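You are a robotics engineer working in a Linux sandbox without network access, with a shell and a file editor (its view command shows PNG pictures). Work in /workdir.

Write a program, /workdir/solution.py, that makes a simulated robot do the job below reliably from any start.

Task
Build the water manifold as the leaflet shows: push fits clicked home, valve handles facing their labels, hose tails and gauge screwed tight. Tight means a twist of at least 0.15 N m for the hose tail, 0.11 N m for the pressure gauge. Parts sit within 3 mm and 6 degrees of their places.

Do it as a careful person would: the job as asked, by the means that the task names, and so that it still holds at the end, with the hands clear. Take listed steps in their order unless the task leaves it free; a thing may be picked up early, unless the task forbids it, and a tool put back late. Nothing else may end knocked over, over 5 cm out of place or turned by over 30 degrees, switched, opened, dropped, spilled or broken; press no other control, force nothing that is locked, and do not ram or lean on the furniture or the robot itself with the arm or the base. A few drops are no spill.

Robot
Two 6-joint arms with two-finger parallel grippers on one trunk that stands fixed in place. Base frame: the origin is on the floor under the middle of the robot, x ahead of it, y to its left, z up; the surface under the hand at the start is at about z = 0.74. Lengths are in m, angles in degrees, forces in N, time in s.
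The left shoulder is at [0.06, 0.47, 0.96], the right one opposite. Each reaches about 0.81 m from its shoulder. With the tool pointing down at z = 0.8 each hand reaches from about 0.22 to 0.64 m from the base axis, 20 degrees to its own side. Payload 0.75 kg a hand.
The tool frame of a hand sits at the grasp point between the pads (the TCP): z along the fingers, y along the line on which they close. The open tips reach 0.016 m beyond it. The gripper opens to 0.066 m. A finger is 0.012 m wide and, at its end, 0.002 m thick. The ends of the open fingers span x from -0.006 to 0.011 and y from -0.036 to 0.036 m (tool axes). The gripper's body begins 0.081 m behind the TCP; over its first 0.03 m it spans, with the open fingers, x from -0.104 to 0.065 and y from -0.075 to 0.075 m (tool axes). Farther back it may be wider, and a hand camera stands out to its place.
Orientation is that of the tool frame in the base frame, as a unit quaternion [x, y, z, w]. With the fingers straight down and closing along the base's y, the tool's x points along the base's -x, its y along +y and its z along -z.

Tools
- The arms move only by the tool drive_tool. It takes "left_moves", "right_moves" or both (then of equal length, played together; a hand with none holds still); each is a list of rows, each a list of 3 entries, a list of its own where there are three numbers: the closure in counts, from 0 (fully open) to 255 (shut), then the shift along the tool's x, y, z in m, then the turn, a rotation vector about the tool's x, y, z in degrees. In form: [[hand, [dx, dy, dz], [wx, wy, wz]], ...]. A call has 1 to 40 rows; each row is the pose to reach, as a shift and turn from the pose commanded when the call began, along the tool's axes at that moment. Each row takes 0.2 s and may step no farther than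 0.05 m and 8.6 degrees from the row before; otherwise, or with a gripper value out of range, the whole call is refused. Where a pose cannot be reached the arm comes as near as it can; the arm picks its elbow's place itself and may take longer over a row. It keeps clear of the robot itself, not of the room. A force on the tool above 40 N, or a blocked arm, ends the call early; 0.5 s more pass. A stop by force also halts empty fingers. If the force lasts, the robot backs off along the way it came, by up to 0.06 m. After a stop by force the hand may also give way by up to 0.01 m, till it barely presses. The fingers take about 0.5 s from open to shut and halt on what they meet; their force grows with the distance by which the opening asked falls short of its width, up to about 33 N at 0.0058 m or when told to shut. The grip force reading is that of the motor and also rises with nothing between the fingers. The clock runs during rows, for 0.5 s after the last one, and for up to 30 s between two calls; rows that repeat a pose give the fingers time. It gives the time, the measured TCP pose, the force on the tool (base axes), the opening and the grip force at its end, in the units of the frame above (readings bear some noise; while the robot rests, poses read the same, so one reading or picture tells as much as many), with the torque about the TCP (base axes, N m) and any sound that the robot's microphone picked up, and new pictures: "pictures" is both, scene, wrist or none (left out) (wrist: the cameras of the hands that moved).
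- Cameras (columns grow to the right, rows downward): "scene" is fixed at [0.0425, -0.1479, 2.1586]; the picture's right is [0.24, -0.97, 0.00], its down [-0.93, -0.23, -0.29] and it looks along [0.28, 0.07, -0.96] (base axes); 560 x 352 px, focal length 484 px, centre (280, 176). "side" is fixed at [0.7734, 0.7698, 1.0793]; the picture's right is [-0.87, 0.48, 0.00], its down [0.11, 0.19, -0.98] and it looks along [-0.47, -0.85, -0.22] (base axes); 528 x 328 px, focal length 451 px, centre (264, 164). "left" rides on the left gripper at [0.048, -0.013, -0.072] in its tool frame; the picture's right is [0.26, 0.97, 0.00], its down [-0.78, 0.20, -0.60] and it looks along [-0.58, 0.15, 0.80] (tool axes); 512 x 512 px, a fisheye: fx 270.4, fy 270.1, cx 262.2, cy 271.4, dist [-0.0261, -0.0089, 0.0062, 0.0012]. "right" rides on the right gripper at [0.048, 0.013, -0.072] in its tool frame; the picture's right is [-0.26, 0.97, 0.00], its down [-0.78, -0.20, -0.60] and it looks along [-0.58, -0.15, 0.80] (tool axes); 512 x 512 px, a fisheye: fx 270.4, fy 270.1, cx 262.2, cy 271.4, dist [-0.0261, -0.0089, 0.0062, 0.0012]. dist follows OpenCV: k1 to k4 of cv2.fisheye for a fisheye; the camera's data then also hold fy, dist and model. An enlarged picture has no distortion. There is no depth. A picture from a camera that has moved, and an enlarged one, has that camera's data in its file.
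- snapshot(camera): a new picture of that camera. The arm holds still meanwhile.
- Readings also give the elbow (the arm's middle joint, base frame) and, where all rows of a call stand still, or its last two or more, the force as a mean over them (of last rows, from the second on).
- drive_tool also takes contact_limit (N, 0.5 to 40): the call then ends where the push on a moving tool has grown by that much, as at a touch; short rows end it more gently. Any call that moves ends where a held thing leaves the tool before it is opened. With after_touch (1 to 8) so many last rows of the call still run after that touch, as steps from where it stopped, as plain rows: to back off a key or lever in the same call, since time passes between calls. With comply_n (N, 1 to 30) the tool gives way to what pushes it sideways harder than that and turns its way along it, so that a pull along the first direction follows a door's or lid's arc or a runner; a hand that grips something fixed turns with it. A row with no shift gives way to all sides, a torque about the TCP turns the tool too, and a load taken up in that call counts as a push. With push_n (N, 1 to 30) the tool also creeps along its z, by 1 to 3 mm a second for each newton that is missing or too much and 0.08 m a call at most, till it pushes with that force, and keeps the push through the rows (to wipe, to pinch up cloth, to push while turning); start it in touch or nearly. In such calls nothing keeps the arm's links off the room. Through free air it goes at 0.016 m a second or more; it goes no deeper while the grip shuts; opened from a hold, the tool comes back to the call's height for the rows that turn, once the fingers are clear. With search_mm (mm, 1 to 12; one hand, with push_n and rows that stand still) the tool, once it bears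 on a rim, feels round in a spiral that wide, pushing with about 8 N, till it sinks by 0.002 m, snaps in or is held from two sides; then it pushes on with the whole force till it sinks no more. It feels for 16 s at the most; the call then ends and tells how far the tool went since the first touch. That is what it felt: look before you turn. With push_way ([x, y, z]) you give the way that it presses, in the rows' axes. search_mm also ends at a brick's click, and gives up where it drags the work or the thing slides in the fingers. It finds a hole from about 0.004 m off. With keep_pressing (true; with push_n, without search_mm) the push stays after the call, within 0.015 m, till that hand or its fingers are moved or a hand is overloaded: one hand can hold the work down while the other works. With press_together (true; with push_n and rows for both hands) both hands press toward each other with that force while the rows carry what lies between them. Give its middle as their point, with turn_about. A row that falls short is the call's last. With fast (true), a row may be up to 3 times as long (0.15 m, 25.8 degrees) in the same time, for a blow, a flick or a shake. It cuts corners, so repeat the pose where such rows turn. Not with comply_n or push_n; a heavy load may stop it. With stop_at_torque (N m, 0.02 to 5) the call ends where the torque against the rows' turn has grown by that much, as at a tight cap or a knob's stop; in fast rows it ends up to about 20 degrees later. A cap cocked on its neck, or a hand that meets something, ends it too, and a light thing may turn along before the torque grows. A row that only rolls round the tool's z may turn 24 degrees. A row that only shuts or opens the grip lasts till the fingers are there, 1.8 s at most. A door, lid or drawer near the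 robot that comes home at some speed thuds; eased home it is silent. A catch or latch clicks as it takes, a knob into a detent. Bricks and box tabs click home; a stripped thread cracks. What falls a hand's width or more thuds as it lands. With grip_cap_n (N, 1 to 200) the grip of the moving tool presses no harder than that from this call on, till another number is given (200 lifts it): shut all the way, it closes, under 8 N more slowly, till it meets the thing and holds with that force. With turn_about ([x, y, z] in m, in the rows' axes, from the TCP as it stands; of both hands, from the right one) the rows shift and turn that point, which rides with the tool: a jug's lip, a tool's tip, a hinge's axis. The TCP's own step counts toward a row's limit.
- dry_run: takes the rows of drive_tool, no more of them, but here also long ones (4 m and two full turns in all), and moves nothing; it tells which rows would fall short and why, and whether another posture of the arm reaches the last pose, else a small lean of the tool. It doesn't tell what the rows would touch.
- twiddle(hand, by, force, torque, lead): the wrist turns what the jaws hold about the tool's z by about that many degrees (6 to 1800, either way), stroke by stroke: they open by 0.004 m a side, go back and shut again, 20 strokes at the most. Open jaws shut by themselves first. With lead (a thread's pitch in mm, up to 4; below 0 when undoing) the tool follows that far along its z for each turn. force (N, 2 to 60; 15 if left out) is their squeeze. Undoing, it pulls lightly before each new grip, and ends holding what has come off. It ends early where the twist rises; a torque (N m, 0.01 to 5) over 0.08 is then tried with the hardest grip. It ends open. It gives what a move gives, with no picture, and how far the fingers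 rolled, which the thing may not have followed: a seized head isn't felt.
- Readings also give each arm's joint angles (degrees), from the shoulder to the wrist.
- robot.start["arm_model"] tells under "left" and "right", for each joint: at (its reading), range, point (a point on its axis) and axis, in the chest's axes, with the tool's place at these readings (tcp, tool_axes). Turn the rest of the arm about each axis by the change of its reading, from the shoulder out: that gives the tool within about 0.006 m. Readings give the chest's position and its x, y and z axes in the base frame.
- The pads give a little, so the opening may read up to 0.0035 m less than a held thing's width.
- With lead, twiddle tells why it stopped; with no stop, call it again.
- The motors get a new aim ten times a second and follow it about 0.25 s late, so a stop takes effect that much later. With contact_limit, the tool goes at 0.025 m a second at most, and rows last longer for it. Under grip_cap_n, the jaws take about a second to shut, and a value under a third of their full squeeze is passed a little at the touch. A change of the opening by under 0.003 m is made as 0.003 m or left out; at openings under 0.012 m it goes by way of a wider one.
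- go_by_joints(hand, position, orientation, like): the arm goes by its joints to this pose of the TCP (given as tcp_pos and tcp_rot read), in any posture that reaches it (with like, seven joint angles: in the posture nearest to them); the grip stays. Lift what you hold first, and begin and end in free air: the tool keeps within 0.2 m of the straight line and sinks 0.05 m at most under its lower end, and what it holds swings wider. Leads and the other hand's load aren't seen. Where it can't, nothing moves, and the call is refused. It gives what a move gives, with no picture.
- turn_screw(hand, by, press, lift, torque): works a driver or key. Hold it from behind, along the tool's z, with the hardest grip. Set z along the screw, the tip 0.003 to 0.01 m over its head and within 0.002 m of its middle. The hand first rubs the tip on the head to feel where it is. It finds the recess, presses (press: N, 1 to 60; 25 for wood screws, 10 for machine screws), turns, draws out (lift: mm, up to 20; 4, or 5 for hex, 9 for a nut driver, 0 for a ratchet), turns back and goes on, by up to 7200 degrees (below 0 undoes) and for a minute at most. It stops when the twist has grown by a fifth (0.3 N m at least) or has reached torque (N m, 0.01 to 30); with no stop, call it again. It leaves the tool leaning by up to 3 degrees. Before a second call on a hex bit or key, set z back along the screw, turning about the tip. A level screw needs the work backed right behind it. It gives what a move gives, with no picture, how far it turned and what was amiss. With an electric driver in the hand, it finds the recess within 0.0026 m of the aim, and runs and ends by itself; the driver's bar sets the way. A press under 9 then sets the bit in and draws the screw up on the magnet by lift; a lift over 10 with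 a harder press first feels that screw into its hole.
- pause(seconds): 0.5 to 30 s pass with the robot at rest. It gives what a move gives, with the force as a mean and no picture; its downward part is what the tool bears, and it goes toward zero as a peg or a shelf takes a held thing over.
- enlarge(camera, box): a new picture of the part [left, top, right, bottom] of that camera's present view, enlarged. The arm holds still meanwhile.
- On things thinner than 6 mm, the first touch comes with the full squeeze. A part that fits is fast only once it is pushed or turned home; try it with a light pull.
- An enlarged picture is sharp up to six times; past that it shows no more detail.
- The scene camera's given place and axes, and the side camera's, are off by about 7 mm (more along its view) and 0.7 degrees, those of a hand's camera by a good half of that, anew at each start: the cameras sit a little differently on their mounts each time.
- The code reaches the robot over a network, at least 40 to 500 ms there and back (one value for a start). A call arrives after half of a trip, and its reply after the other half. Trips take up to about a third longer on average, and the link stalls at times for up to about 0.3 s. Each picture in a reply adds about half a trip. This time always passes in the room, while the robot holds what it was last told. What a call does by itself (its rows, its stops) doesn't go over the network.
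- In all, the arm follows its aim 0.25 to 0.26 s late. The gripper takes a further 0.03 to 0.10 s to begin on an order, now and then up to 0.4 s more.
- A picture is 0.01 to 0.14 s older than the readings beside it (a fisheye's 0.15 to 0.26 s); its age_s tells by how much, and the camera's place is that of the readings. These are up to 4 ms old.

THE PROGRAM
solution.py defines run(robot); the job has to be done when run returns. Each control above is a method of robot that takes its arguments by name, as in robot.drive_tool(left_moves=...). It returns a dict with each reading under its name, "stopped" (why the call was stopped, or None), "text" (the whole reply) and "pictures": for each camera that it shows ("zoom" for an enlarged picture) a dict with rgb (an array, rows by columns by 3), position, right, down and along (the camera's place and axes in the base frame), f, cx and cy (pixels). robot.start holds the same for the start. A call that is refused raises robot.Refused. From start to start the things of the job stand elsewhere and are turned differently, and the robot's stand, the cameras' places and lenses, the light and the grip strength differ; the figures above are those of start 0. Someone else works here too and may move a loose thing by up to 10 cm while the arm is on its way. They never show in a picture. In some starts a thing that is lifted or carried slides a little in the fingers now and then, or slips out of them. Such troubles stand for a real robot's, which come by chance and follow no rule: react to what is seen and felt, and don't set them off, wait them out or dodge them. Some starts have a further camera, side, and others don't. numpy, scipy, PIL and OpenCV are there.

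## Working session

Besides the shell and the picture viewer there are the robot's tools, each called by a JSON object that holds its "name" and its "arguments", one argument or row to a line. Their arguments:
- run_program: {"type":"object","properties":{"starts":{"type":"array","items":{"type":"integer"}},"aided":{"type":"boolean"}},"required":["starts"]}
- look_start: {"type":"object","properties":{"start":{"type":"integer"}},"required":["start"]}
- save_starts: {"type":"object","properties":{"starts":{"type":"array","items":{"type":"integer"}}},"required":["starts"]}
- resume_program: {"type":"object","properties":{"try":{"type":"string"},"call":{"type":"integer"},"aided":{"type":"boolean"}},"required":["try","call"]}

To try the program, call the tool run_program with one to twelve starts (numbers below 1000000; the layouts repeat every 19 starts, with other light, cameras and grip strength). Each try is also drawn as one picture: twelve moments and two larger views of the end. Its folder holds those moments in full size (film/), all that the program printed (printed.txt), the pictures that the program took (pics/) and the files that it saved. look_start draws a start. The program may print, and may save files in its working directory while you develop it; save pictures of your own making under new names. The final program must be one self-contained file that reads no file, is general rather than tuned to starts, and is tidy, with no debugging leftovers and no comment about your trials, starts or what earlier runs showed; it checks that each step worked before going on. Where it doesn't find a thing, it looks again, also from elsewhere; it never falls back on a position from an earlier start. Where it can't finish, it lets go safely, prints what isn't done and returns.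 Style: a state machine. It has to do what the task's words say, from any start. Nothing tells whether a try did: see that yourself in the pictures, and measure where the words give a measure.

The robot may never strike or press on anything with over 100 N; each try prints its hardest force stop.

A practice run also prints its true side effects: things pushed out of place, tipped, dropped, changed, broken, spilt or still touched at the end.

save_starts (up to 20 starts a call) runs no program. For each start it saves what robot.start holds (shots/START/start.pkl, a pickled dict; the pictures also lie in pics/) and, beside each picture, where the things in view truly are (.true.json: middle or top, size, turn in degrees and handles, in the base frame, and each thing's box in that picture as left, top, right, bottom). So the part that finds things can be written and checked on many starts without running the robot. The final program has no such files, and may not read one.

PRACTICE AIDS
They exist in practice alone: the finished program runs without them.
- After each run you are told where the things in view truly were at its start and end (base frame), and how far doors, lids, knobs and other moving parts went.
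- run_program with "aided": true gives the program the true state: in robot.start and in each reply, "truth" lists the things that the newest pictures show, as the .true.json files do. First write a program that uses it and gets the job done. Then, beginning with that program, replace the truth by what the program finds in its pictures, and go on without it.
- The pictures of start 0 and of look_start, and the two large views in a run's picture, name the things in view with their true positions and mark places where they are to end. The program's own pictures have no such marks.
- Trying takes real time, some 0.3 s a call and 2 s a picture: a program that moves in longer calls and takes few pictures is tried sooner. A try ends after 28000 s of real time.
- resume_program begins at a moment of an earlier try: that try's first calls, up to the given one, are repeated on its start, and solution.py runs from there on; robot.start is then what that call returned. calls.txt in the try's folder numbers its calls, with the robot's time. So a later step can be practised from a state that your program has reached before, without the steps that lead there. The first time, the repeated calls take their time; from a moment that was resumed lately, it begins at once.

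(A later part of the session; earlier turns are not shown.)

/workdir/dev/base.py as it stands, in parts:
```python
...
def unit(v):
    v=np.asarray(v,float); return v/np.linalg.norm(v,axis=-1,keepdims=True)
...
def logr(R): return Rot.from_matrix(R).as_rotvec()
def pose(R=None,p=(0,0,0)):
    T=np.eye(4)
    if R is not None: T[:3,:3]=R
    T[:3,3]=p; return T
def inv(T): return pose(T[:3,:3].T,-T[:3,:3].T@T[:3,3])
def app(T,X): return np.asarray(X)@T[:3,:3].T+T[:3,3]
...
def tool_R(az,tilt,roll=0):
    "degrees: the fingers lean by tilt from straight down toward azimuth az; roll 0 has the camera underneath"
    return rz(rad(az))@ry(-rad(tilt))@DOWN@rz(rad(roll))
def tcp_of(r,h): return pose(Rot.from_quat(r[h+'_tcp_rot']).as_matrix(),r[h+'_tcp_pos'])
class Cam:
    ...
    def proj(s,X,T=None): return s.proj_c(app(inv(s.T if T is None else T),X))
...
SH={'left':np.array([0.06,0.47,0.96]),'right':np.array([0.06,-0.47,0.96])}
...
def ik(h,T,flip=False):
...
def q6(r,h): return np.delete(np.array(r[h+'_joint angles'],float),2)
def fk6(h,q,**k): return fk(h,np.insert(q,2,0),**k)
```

View /workdir/pics/a.png

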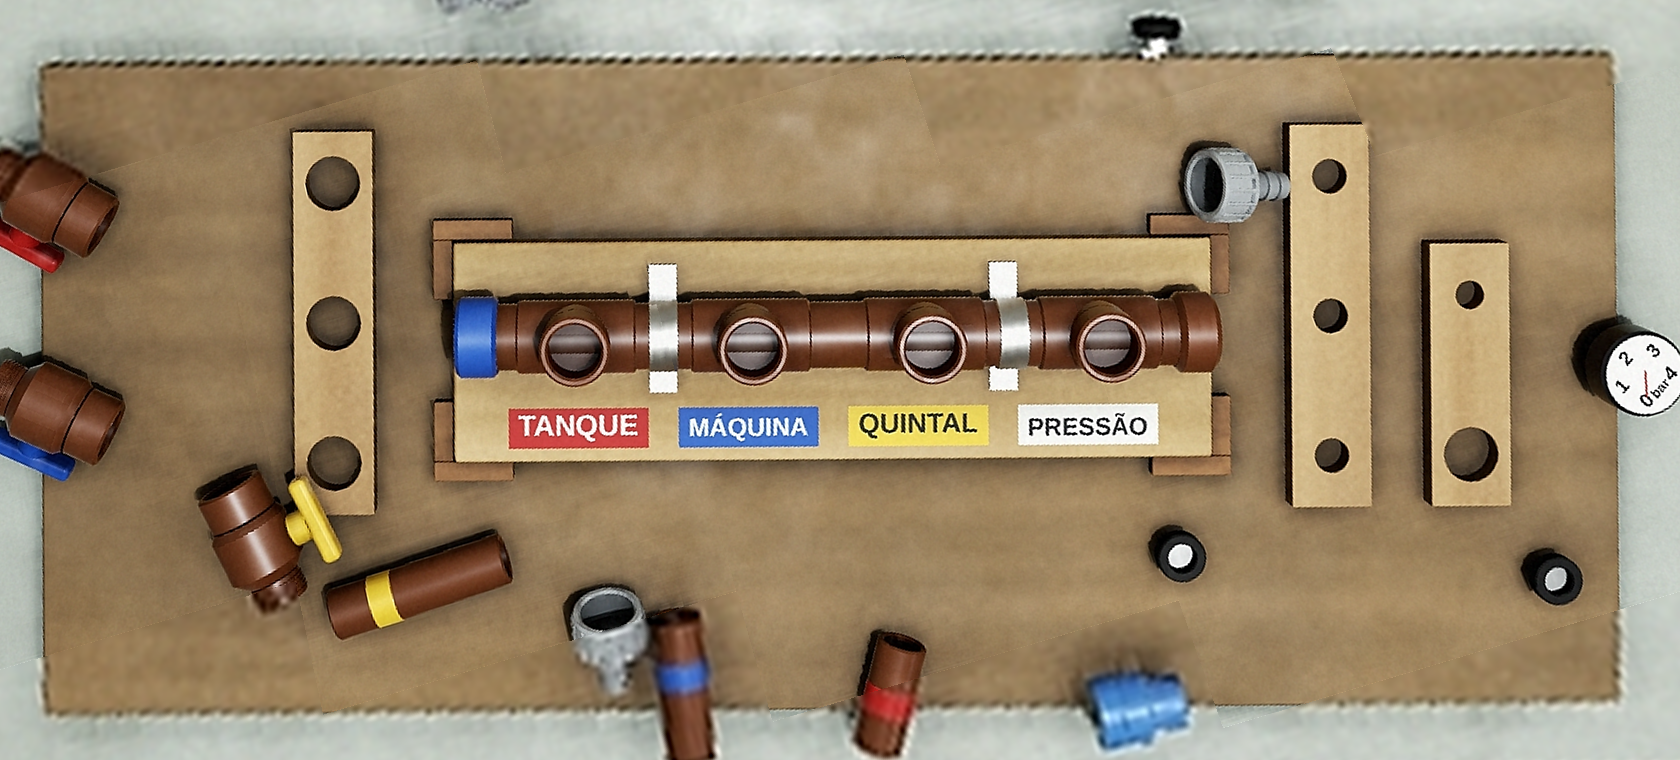

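View /workdir/pics/b.png

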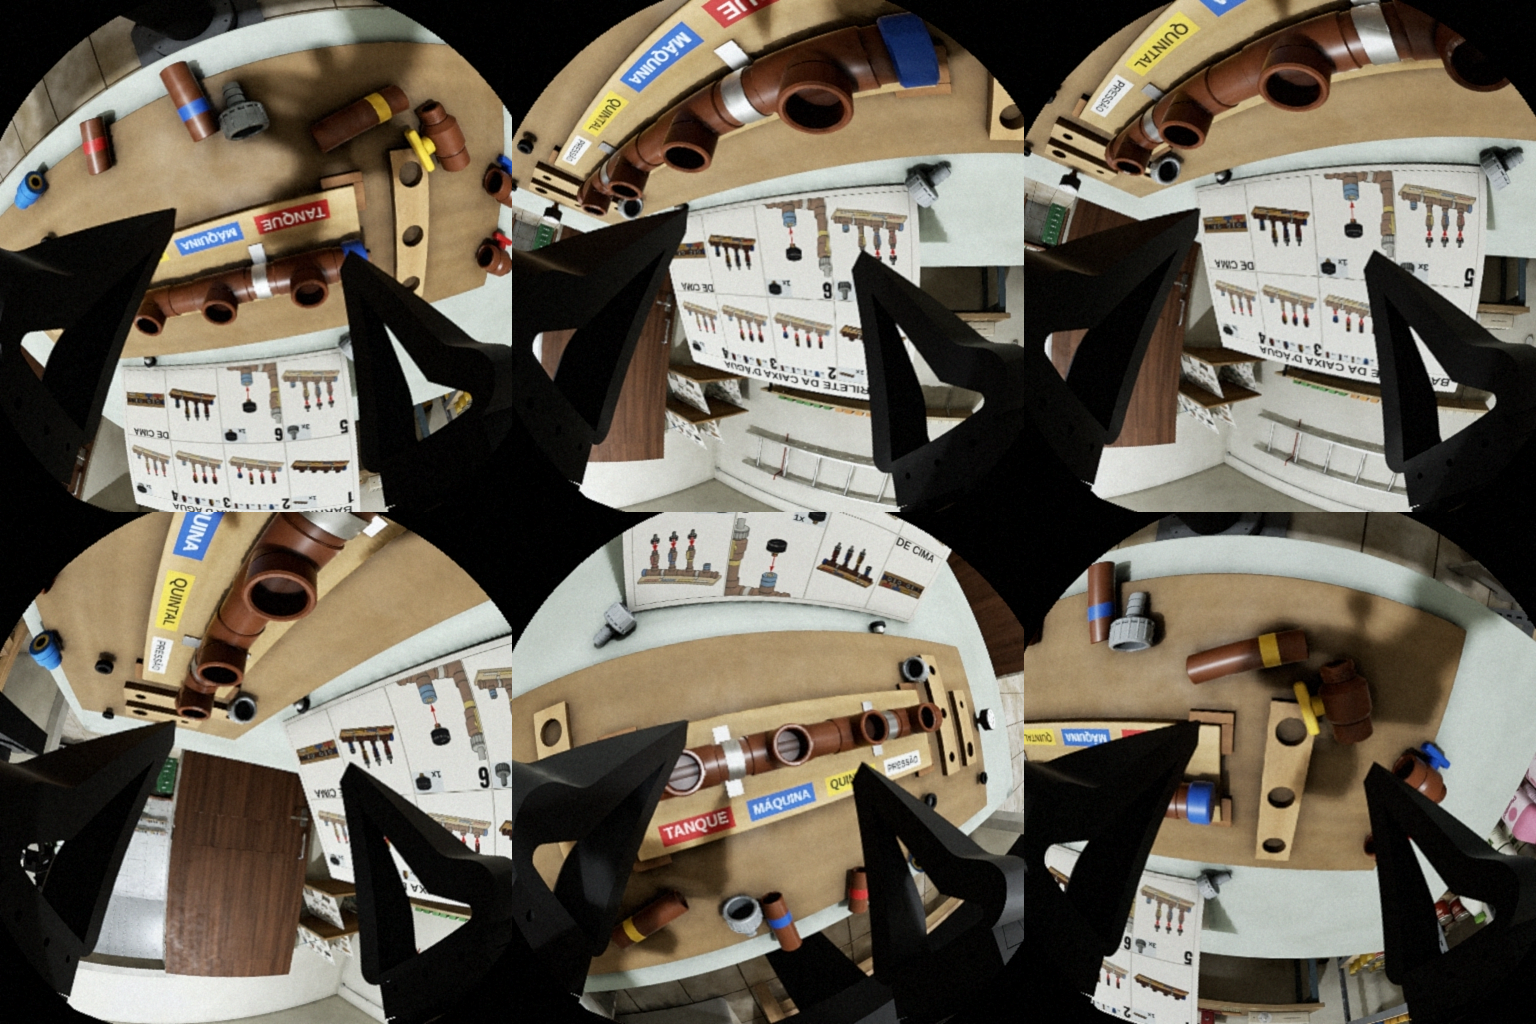

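```bash
cd /workdir/dev && cat >> base.py <<'E'
def jac(h,q):
    T,F=fk6(h,q,frames=True)
    return np.array([np.r_[np.cross(a,T[:3,3]-p),a] for p,a in F]).T
E
python3 -c "
from base import *
import pickle
np.set_printoptions(suppress=True,linewidth=200,precision=2)
log=pickle.load(open('../runs/005_start13/log.pkl','rb'))
for h,T,r in log:
    if h=='scene': continue
    q=q6(r,h); qc=ik(h,T)
    if abs(qc-q).max()<3: print(h,'err',qc-q,'tau',jac(h,q).T@np.r_[r[h+'_ft_force'],r[h+'_ft_torque']])
"
cat > /workdir/dev/mv.py <<'E'
from base import *
import pickle,time
class Mover:
    def __init__(s,robot):
        s.robot=robot; s.r=robot.start; s.log=[]
        s.cmd={h:tcp_of(robot.start,h) for h in ('left','right')}; s.g={'left':0,'right':0}
    def keep(s,h,r,tag=''):
        s.log.append(dict(h=h,cmd=s.cmd.get(h),r=r,tag=tag)); return r
    def move(s,h,T,pic='none',g=None,hold=0,tag='',step=0.035,**k):
        if g is not None: s.g[h]=g
        D=inv(s.cmd[h])@T; w=deg(logr(D[:3,:3])); p=D[:3,3]
        n=int(max(1,np.ceil(np.linalg.norm(p)/step),np.ceil(np.linalg.norm(w)/7)))
        rows=[[s.g[h],list(p*i/n),list(w*i/n)] for i in range(1,n+1)]; rows+=[rows[-1]]*hold
        r=s.robot.drive_tool(**{h+'_moves':rows},pictures=pic,**k); s.cmd[h]=T; s.r=r
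        M=tcp_of(r,h)
        if r['stopped'] or np.linalg.norm(M[:3,3]-T[:3,3])>0.02: print('!!',h,tag,r['stopped'],(M[:3,3]-T[:3,3]).round(4))
        return s.keep(h,r,tag)
    def zoom(s,cam,box,tag=''):
        r=s.robot.enlarge(camera=cam,box=[int(v) for v in box]); return s.keep(cam,{**s.r,**r},tag)
    def save(s): pickle.dump(s.log,open('log.pkl','wb'))
E
cat > /workdir/solution.py <<'E'
import sys
sys.path.insert(0,'/workdir/dev')
from mv import *
def run(robot):
    m=Mover(robot)
    for h,s in (('left',1),('right',-1)):
        m.move(h,pose(tool_R(0,0),[0.42,s*0.5,0.95]))
        m.move(h,pose(tool_R(0,20),[0.64,s*0.55,0.84]))
        for g in (0,80,160,255):
            m.move(h,m.cmd[h],'wrist',g=g,tag='fingers%d'%g); print(g,m.r[h+'_opening'],m.r[h+'_finger_force'])
            if g in (0,255): m.zoom(h,[140,120,390,370],'fz%d'%g)
        m.move(h,pose(tool_R(0,0),[0.42,s*0.5,0.95]),g=0)
    side=Cam(robot.start['pictures']['side'])
    m.move('right',pose(tool_R(0,0),[0.42,-0.35,0.95]))
    for roll in (0,90):
        m.move('right',pose(tool_R(0,0,-roll),[0.42,-0.35,0.95]))
        u,v=side.proj([0.42,-0.35,1.0]); m.zoom('side',[u-80,v-50,u+80,v+50],'side')
        u,v=side.proj([0.42,-0.35,1.1]); m.zoom('side',[max(0,u-160),max(0,v-100),u+160,v+100],'side')
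    m.move('right',pose(tool_R(0,0),[0.42,-0.35,0.95]))
    for t in robot.start['truth']:
        if 'manifold' in t['name']: continue
        c=np.array(t['centre']); h='left' if c[1]>0 else 'right'
        d=c-SH[h]; az=deg(np.arctan2(d[1],d[0])); D=np.hypot(d[0],d[1])
        tilt=0 if D<0.56 else 35
        R=tool_R(az,tilt); T=pose(R,c-R@unit([-0.58,0,0.8])*0.085)
        if ik(h,T) is None: print('skip',t); continue
        U=m.cmd[h].copy(); U[2,3]=0.93; m.move(h,U)
        U=T.copy(); U[2,3]=0.93; m.move(h,U)
        r=m.move(h,T,'wrist',tag=t['name']); u,v=Cam(r['pictures'][h]).proj(c)
        m.zoom(h,[u-85,v-85,u+85,v+85],t['name'])
    m.save()
E
```

```text
left err [-0.27 -0.14  0.16 -0.6  -0.52 -0.07] tau [ 0.21  0.05 -0.7   0.15 -0.33 -0.03]
right err [ 0.63 -0.24  0.06 -0.8   0.08  0.83] tau [-0.1  -0.25 -1.14 -0.11 -0.63 -0.  ]
left err [-0.17  0.42 -0.43 -0.4   0.01  0.13] tau [-0.48  0.21  1.13 -0.21  0.65 -0.  ]
left err [ 0.09  0.17 -0.31 -0.4   0.04 -0.21] tau [-0.11  0.44  1.46 -0.09  0.95  0.01]
left err [-0.03 -0.98  0.06 -0.14 -0.56 -0.31] tau [-0.37  0.31 -1.13 -0.12 -0.88 -0.01]
left err [-0.24 -1.26  0.49 -0.68 -0.74  0.85] tau [-0.11  0.51 -1.03 -0.01 -0.54 -0.03]
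left err [ 0.2   0.38 -0.14 -1.79 -0.25  1.64] tau [-0.39 -0.46  0.91 -0.    0.53  0.02]
left err [ 0.08  0.26 -0.28 -0.75  0.14  0.54] tau [-0.36  0.07  1.12  0.17  0.71  0.01]
left err [-0.1   0.42 -0.53  0.2   0.25 -0.44] tau [ 0.71 -0.16  1.04 -0.1   0.81 -0.01]
left err [-0.   -1.52  0.46 -1.79 -0.45  1.24] tau [ 0.66  0.6  -0.97  0.09 -0.57  0.03]
right err [ 0.33  0.62 -0.53 -0.6  -0.09  0.63] tau [-0.17  0.76  1.67 -0.06  0.77  0.02]
right err [ 0.19  0.37 -0.31 -0.3  -0.16 -0.11] tau [0.11 0.43 1.66 0.04 1.1  0.02]
right err [-0.13 -0.88  0.46  0.16 -0.66 -0.31] tau [-0.14  0.17 -1.48 -0.06 -1.07 -0.01]
right err [-0.04 -1.36  0.69 -0.48 -0.64  0.65] tau [-0.13  0.69 -1.12  0.01 -0.59 -0.02]
right err [-0.1   0.58 -1.04 -0.59  0.45  0.24] tau [-0.17 -0.    1.22  0.01  0.59  0.04]
right err [ 0.08  0.46 -0.58 -0.75  0.24  0.64] tau [-0.33 -0.06  1.16  0.18  0.76  0.03]
right err [-0.1   0.22 -0.33  0.5   0.05 -0.54] tau [ 1.04 -0.24  1.13 -0.08  0.94 -0.02]
right err [ 0.1  -1.62  0.86 -0.99 -0.75  0.64] tau [ 0.14  0.02 -1.84  0.   -0.96  0.01]
```

{"name": "run_program", "arguments": {
  "starts": [2],
  "aided": true
}}

```text
start 2: the program ran to its end; ended at 96 s after 82 calls; force stops 0; side effects: none; picture: runs/006_start2/film.png
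truly, at the start (base frame, m): strainer washer middle [0.593, -0.269, 0.761], turned 94.0 degrees; strainer washer middle [0.418, -0.4, 0.761], turned 114.0 degrees; strainer washer middle [0.354, -0.437, 0.761], turned 116.0 degrees; short riser pipe middle [0.564, 0.342, 0.764], turned 43.0 degrees; red valve middle [0.48, 0.325, 0.768], turned 5.0 degrees; hose tail middle [0.291, -0.122, 0.767], turned 136.0 degrees; medium riser pipe middle [0.477, 0.177, 0.788], turned 72.0 degrees; blue valve middle [0.357, 0.311, 0.768], turned 154.0 degrees; hose tail middle [0.383, -0.172, 0.767], turned -39.0 degrees; long riser pipe middle [0.361, -0.038, 0.765], turned 177.0 degrees; yellow valve middle [0.315, 0.223, 0.768], turned 5.0 degrees; hose tail middle [0.357, -0.223, 0.767], turned 119.0 degrees; gauge adaptor middle [0.392, -0.326, 0.774], turned -15.0 degrees; pressure gauge middle [0.649, -0.301, 0.758], turned -126.0 degrees; manifold pipe middle [0.465, -0.04, 0.786], turned -90.0 degrees; manifold work board middle [0.445, -0.04, 0.752], turned -90.0 degrees
truly, at the end (base frame, m): strainer washer middle [0.593, -0.269, 0.761], turned 94.0 degrees; strainer washer middle [0.418, -0.4, 0.761], turned 114.0 degrees; strainer washer middle [0.354, -0.437, 0.761], turned 116.0 degrees; short riser pipe middle [0.564, 0.342, 0.764], turned 43.0 degrees; red valve middle [0.48, 0.325, 0.768], turned 5.0 degrees; hose tail middle [0.291, -0.122, 0.767], turned 136.0 degrees; medium riser pipe middle [0.477, 0.177, 0.788], turned 72.0 degrees; blue valve middle [0.357, 0.311, 0.768], turned 154.0 degrees; hose tail middle [0.383, -0.172, 0.767], turned -39.0 degrees; long riser pipe middle [0.361, -0.038, 0.765], turned 177.0 degrees; yellow valve middle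 [0.315, 0.223, 0.768], turned 5.0 degrees; hose tail middle [0.357, -0.223, 0.767], turned 119.0 degrees; gauge adaptor middle [0.392, -0.326, 0.774], turned -15.0 degrees; pressure gauge middle [0.649, -0.301, 0.758], turned -126.0 degrees; manifold pipe middle [0.465, -0.04, 0.786], turned -90.0 degrees; manifold work board middle [0.445, -0.04, 0.752], turned -90.0 degrees
0 0.066 0.0
80 0.0451 0.0
160 0.0251 0.2
255 0.0 26.0
0 0.066 0.1
80 0.0451 0.1
160 0.0251 0.1
255 0.0 25.9
```

```bash
cd /workdir/dev; python3 -c "
from base import *
import pickle
log=pickle.load(open('../runs/006_start2/log.pkl','rb'))
Z=[(e['tag'],e['r']['pictures']['zoom']['rgb']) for e in log if 'zoom' in e['r']['pictures']]
print([(t,i.shape) for t,i in Z])
cv2.imwrite('../pics/a.png',np.vstack([np.hstack([Z[0][1],Z[1][1]])]+[np.hstack([cv2.resize(Z[i][1],(512,320)) for i in k]) for k in ((4,5),(6,7))])[...,::-1])
P=[i for t,i in Z[8:]]
while len(P)<15: P.append(P[0]*0)
cv2.imwrite('../pics/b.png',cv2.resize(np.vstack([np.hstack(P[i:i+5]) for i in (0,5,10)]),None,fx=.75,fy=.75,interpolation=cv2.INTER_AREA)[...,::-1])
"
```

```text
[('fz0', (512, 512, 3)), ('fz255', (512, 512, 3)), ('fz0', (512, 512, 3)), ('fz255', (512, 512, 3)), ('side', (328, 528, 3)), ('side', (328, 528, 3)), ('side', (328, 528, 3)), ('side', (328, 528, 3)), ('strainer washer', (512, 512, 3)), ('strainer washer', (512, 512, 3)), ('strainer washer', (512, 512, 3)), ('short riser pipe', (512, 512, 3)), ('red valve', (512, 512, 3)), ('hose tail', (512, 512, 3)), ('medium riser pipe', (512, 512, 3)), ('blue valve', (512, 512, 3)), ('hose tail', (512, 512, 3)), ('long riser pipe', (512, 512, 3)), ('yellow valve', (512, 512, 3)), ('hose tail', (512, 512, 3)), ('gauge adaptor', (512, 512, 3)), ('pressure gauge', (512, 512, 3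))]
```

View /workdir/pics/a.png

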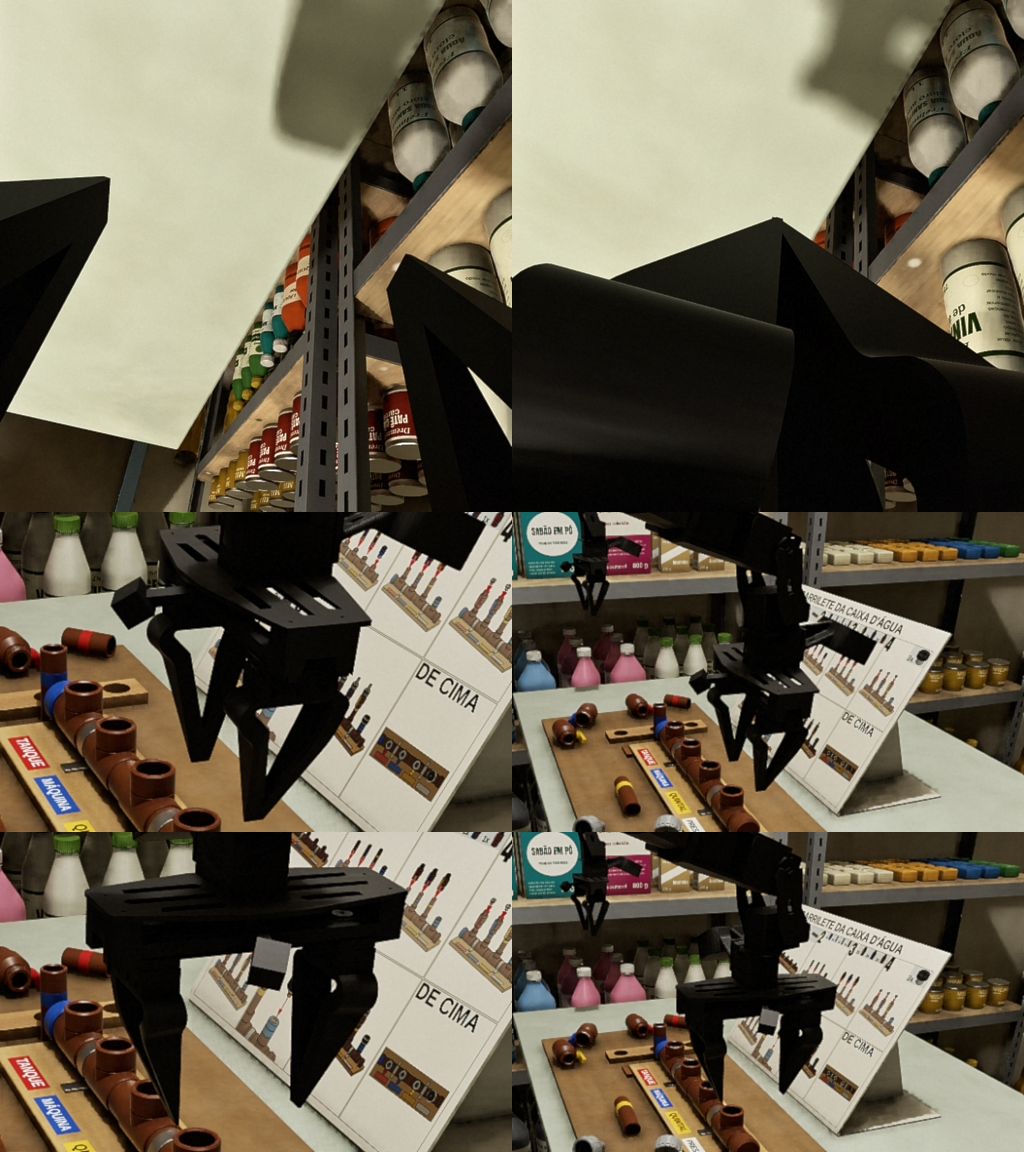

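View /workdir/pics/b.png

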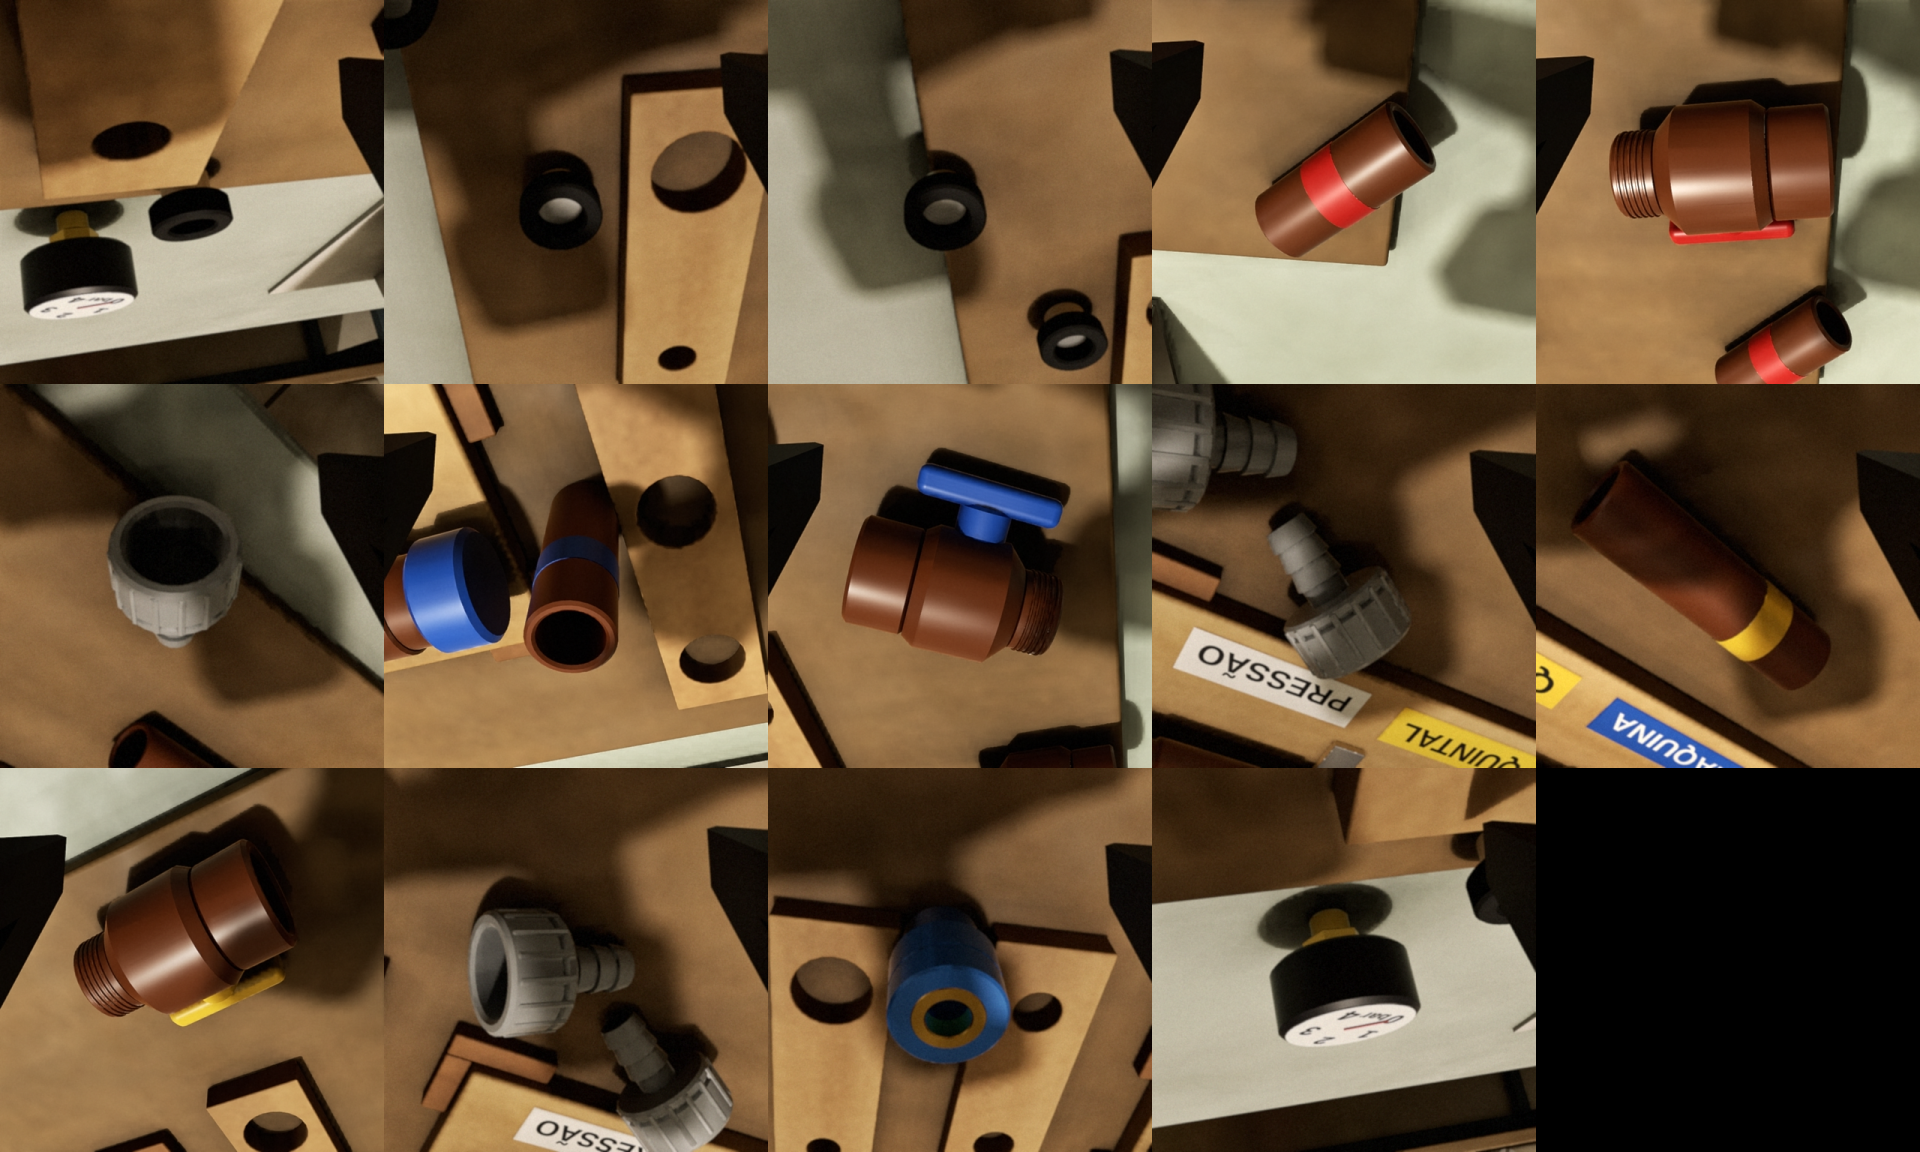

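```bash
cd /workdir/dev; python3 -c "
from base import *
import pickle
np.set_printoptions(suppress=True,linewidth=200,precision=1)
log=pickle.load(open('../runs/006_start2/log.pkl','rb'))
def br(i): return (255*(i/255.)**0.45).astype(np.uint8)
F=[e for e in log if e['tag'].startswith('fingers')]
Z=[e for e in log if e['tag'].startswith('fz')]
a=[br(F[i]['r']['pictures'][F[i]['h']]['rgb']) for i in (0,2,4)]
b=[br(Z[i]['r']['pictures']['zoom']['rgb']) for i in (0,1,2)]
cv2.imwrite('../pics/a.png',np.vstack([np.hstack(a),np.hstack(b)])[...,::-1])
# side views on the plane through the tool
S=[e for e in log if e['tag']=='side']
out=[]
for e,ax in ((S[1],0),(S[3],1)):
    c=Cam(e['r']['pictures']['zoom']); T=tcp_of(e['r'],'right'); print(app(inv(T),c.T[:3,3])*1000)
    A,Zz=np.meshgrid(np.arange(-0.15,0.15,0.0005),np.arange(-0.26,0.04,0.0005))
    P=np.zeros(A.shape+(3,)); P[...,ax]=A; P[...,2]=Zz
    uv=c.proj(app(T,P)).astype(np.float32); im=br(cv2.remap(c.rgb,uv[...,0],uv[...,1],cv2.INTER_CUBIC))
    im[::40,::4]=(255,0,0); im[::4,20::40]=(255,0,0); out.append(im)
cv2.imwrite('../pics/b.png',np.hstack(out)[...,::-1])
"
```

```text
[ 249.2 -520.3 -272.8]
[ 521.2  249.1 -271.1]
```

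View /workdir/pics/a.png

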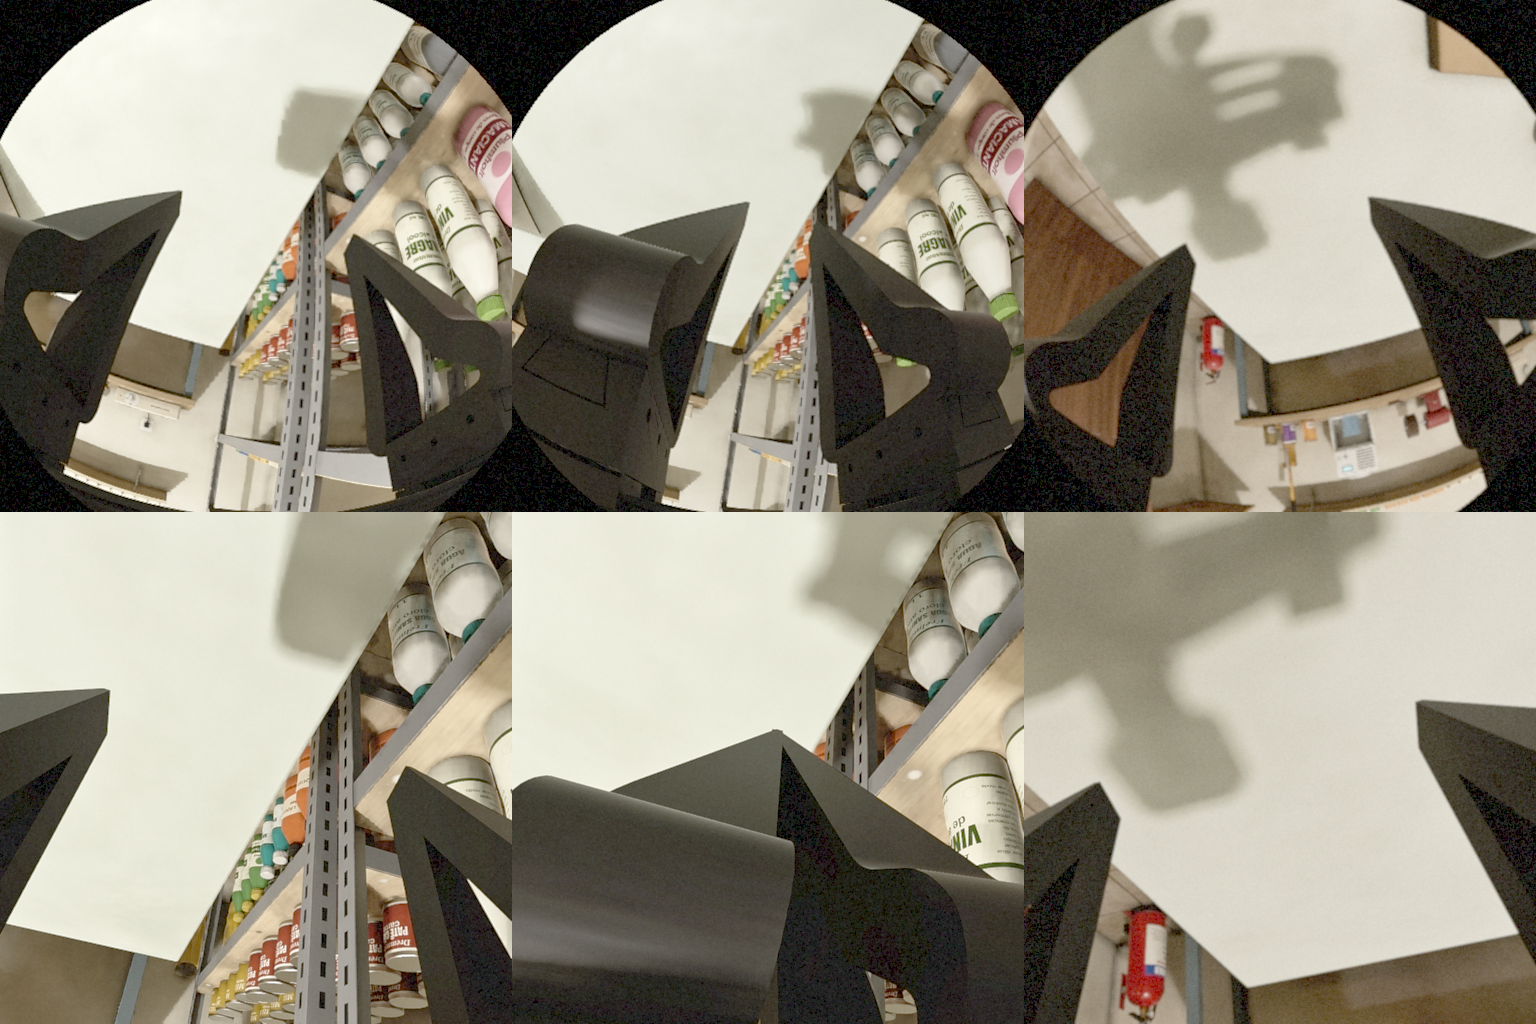

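View /workdir/pics/b.png

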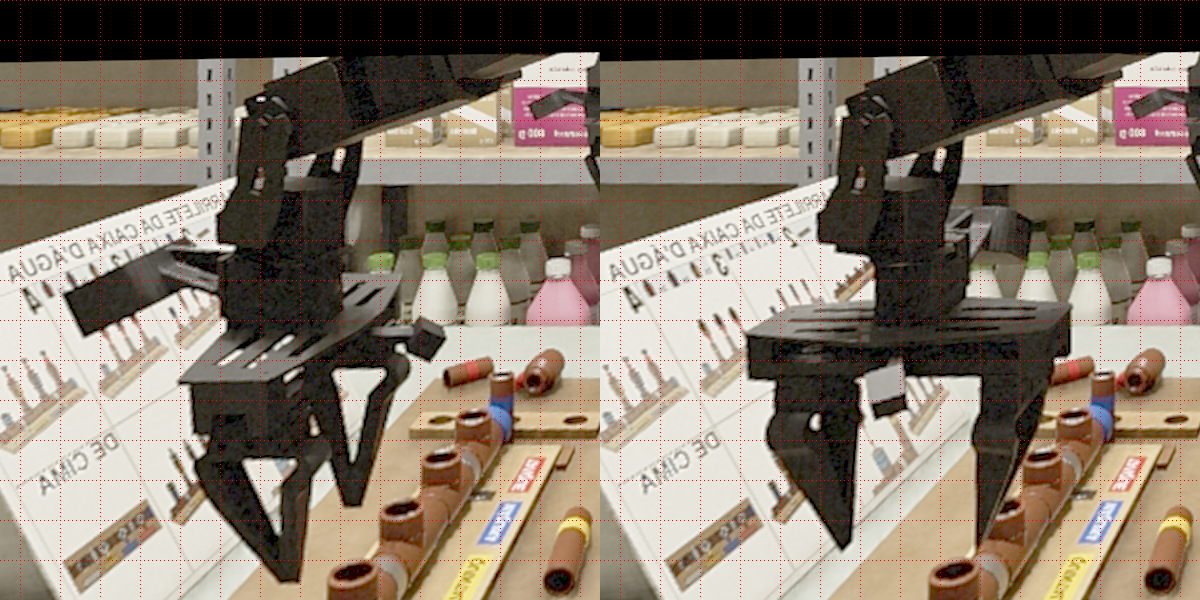

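```bash
cd /workdir/dev; cat > t1.py <<'E'
from base import *
import pickle
from scipy.optimize import least_squares
np.set_printoptions(suppress=True,linewidth=200,precision=2)
log=pickle.load(open('../runs/006_start2/log.pkl','rb'))
def br(i): return (255*(i/255.)**0.45).astype(np.uint8)
F=[e for e in log if e['tag'].startswith('fingers')]
Z=[e for e in log if e['tag'].startswith('fz')]
out=[]
for h,z,f,pts in (('left',Z[0],F[0],[(108.5,177.5),(107.5,221),(407,254.5),(388,288)]),('right',Z[2],F[4],[(1100-1024,782-512),(1119-1024,819-512),(1417-1024,701-512),(1419-1024,747-512)])):
    c=Cam(z['r']['pictures']['zoom']); M=inv(tcp_of(z['r'],h))@c.T
    X=np.array([[.006,-.033,.016],[-.006,-.033,.016],[.006,.033,.016],[-.006,.033,.016]])
    fun=lambda d:(c.proj(X,pose(M[:3,:3],M[:3,3]+d))-pts).ravel()
    s=least_squares(fun,np.zeros(3)); print(h,s.x*1000,s.fun,M[:3,3])
    M[:3,3]+=s.x; c=Cam(f['r']['pictures'][h])
    for y in (-.033,.033):
        A,Zz=np.meshgrid(np.arange(-0.04,0.04,0.0002),np.arange(-0.08,0.02,0.0002))
        uv=c.proj(np.stack([A,A*0+y,Zz],-1),M).astype(np.float32)-0.5; im=br(br(cv2.remap(c.rgb,uv[...,0],uv[...,1],cv2.INTER_CUBIC)))
        im[::50,::4]=(255,0,0); im[::4,::50]=(255,0,0); out.append(im)
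cv2.imwrite('../pics/a.png',np.hstack(out)[...,::-1])
E
python3 t1.py
```

```text
left [-7.37 -0.08 -1.32] [ 2.18 -3.74 -1.02  5.93  1.29 -5.74 -2.84  4.04] [ 0.05 -0.01 -0.07]
right [-7.16  1.9   6.65] [-2.71 -5.62  3.97  2.27 -1.47 -3.16  0.64  6.81] [ 0.05  0.01 -0.07]
```

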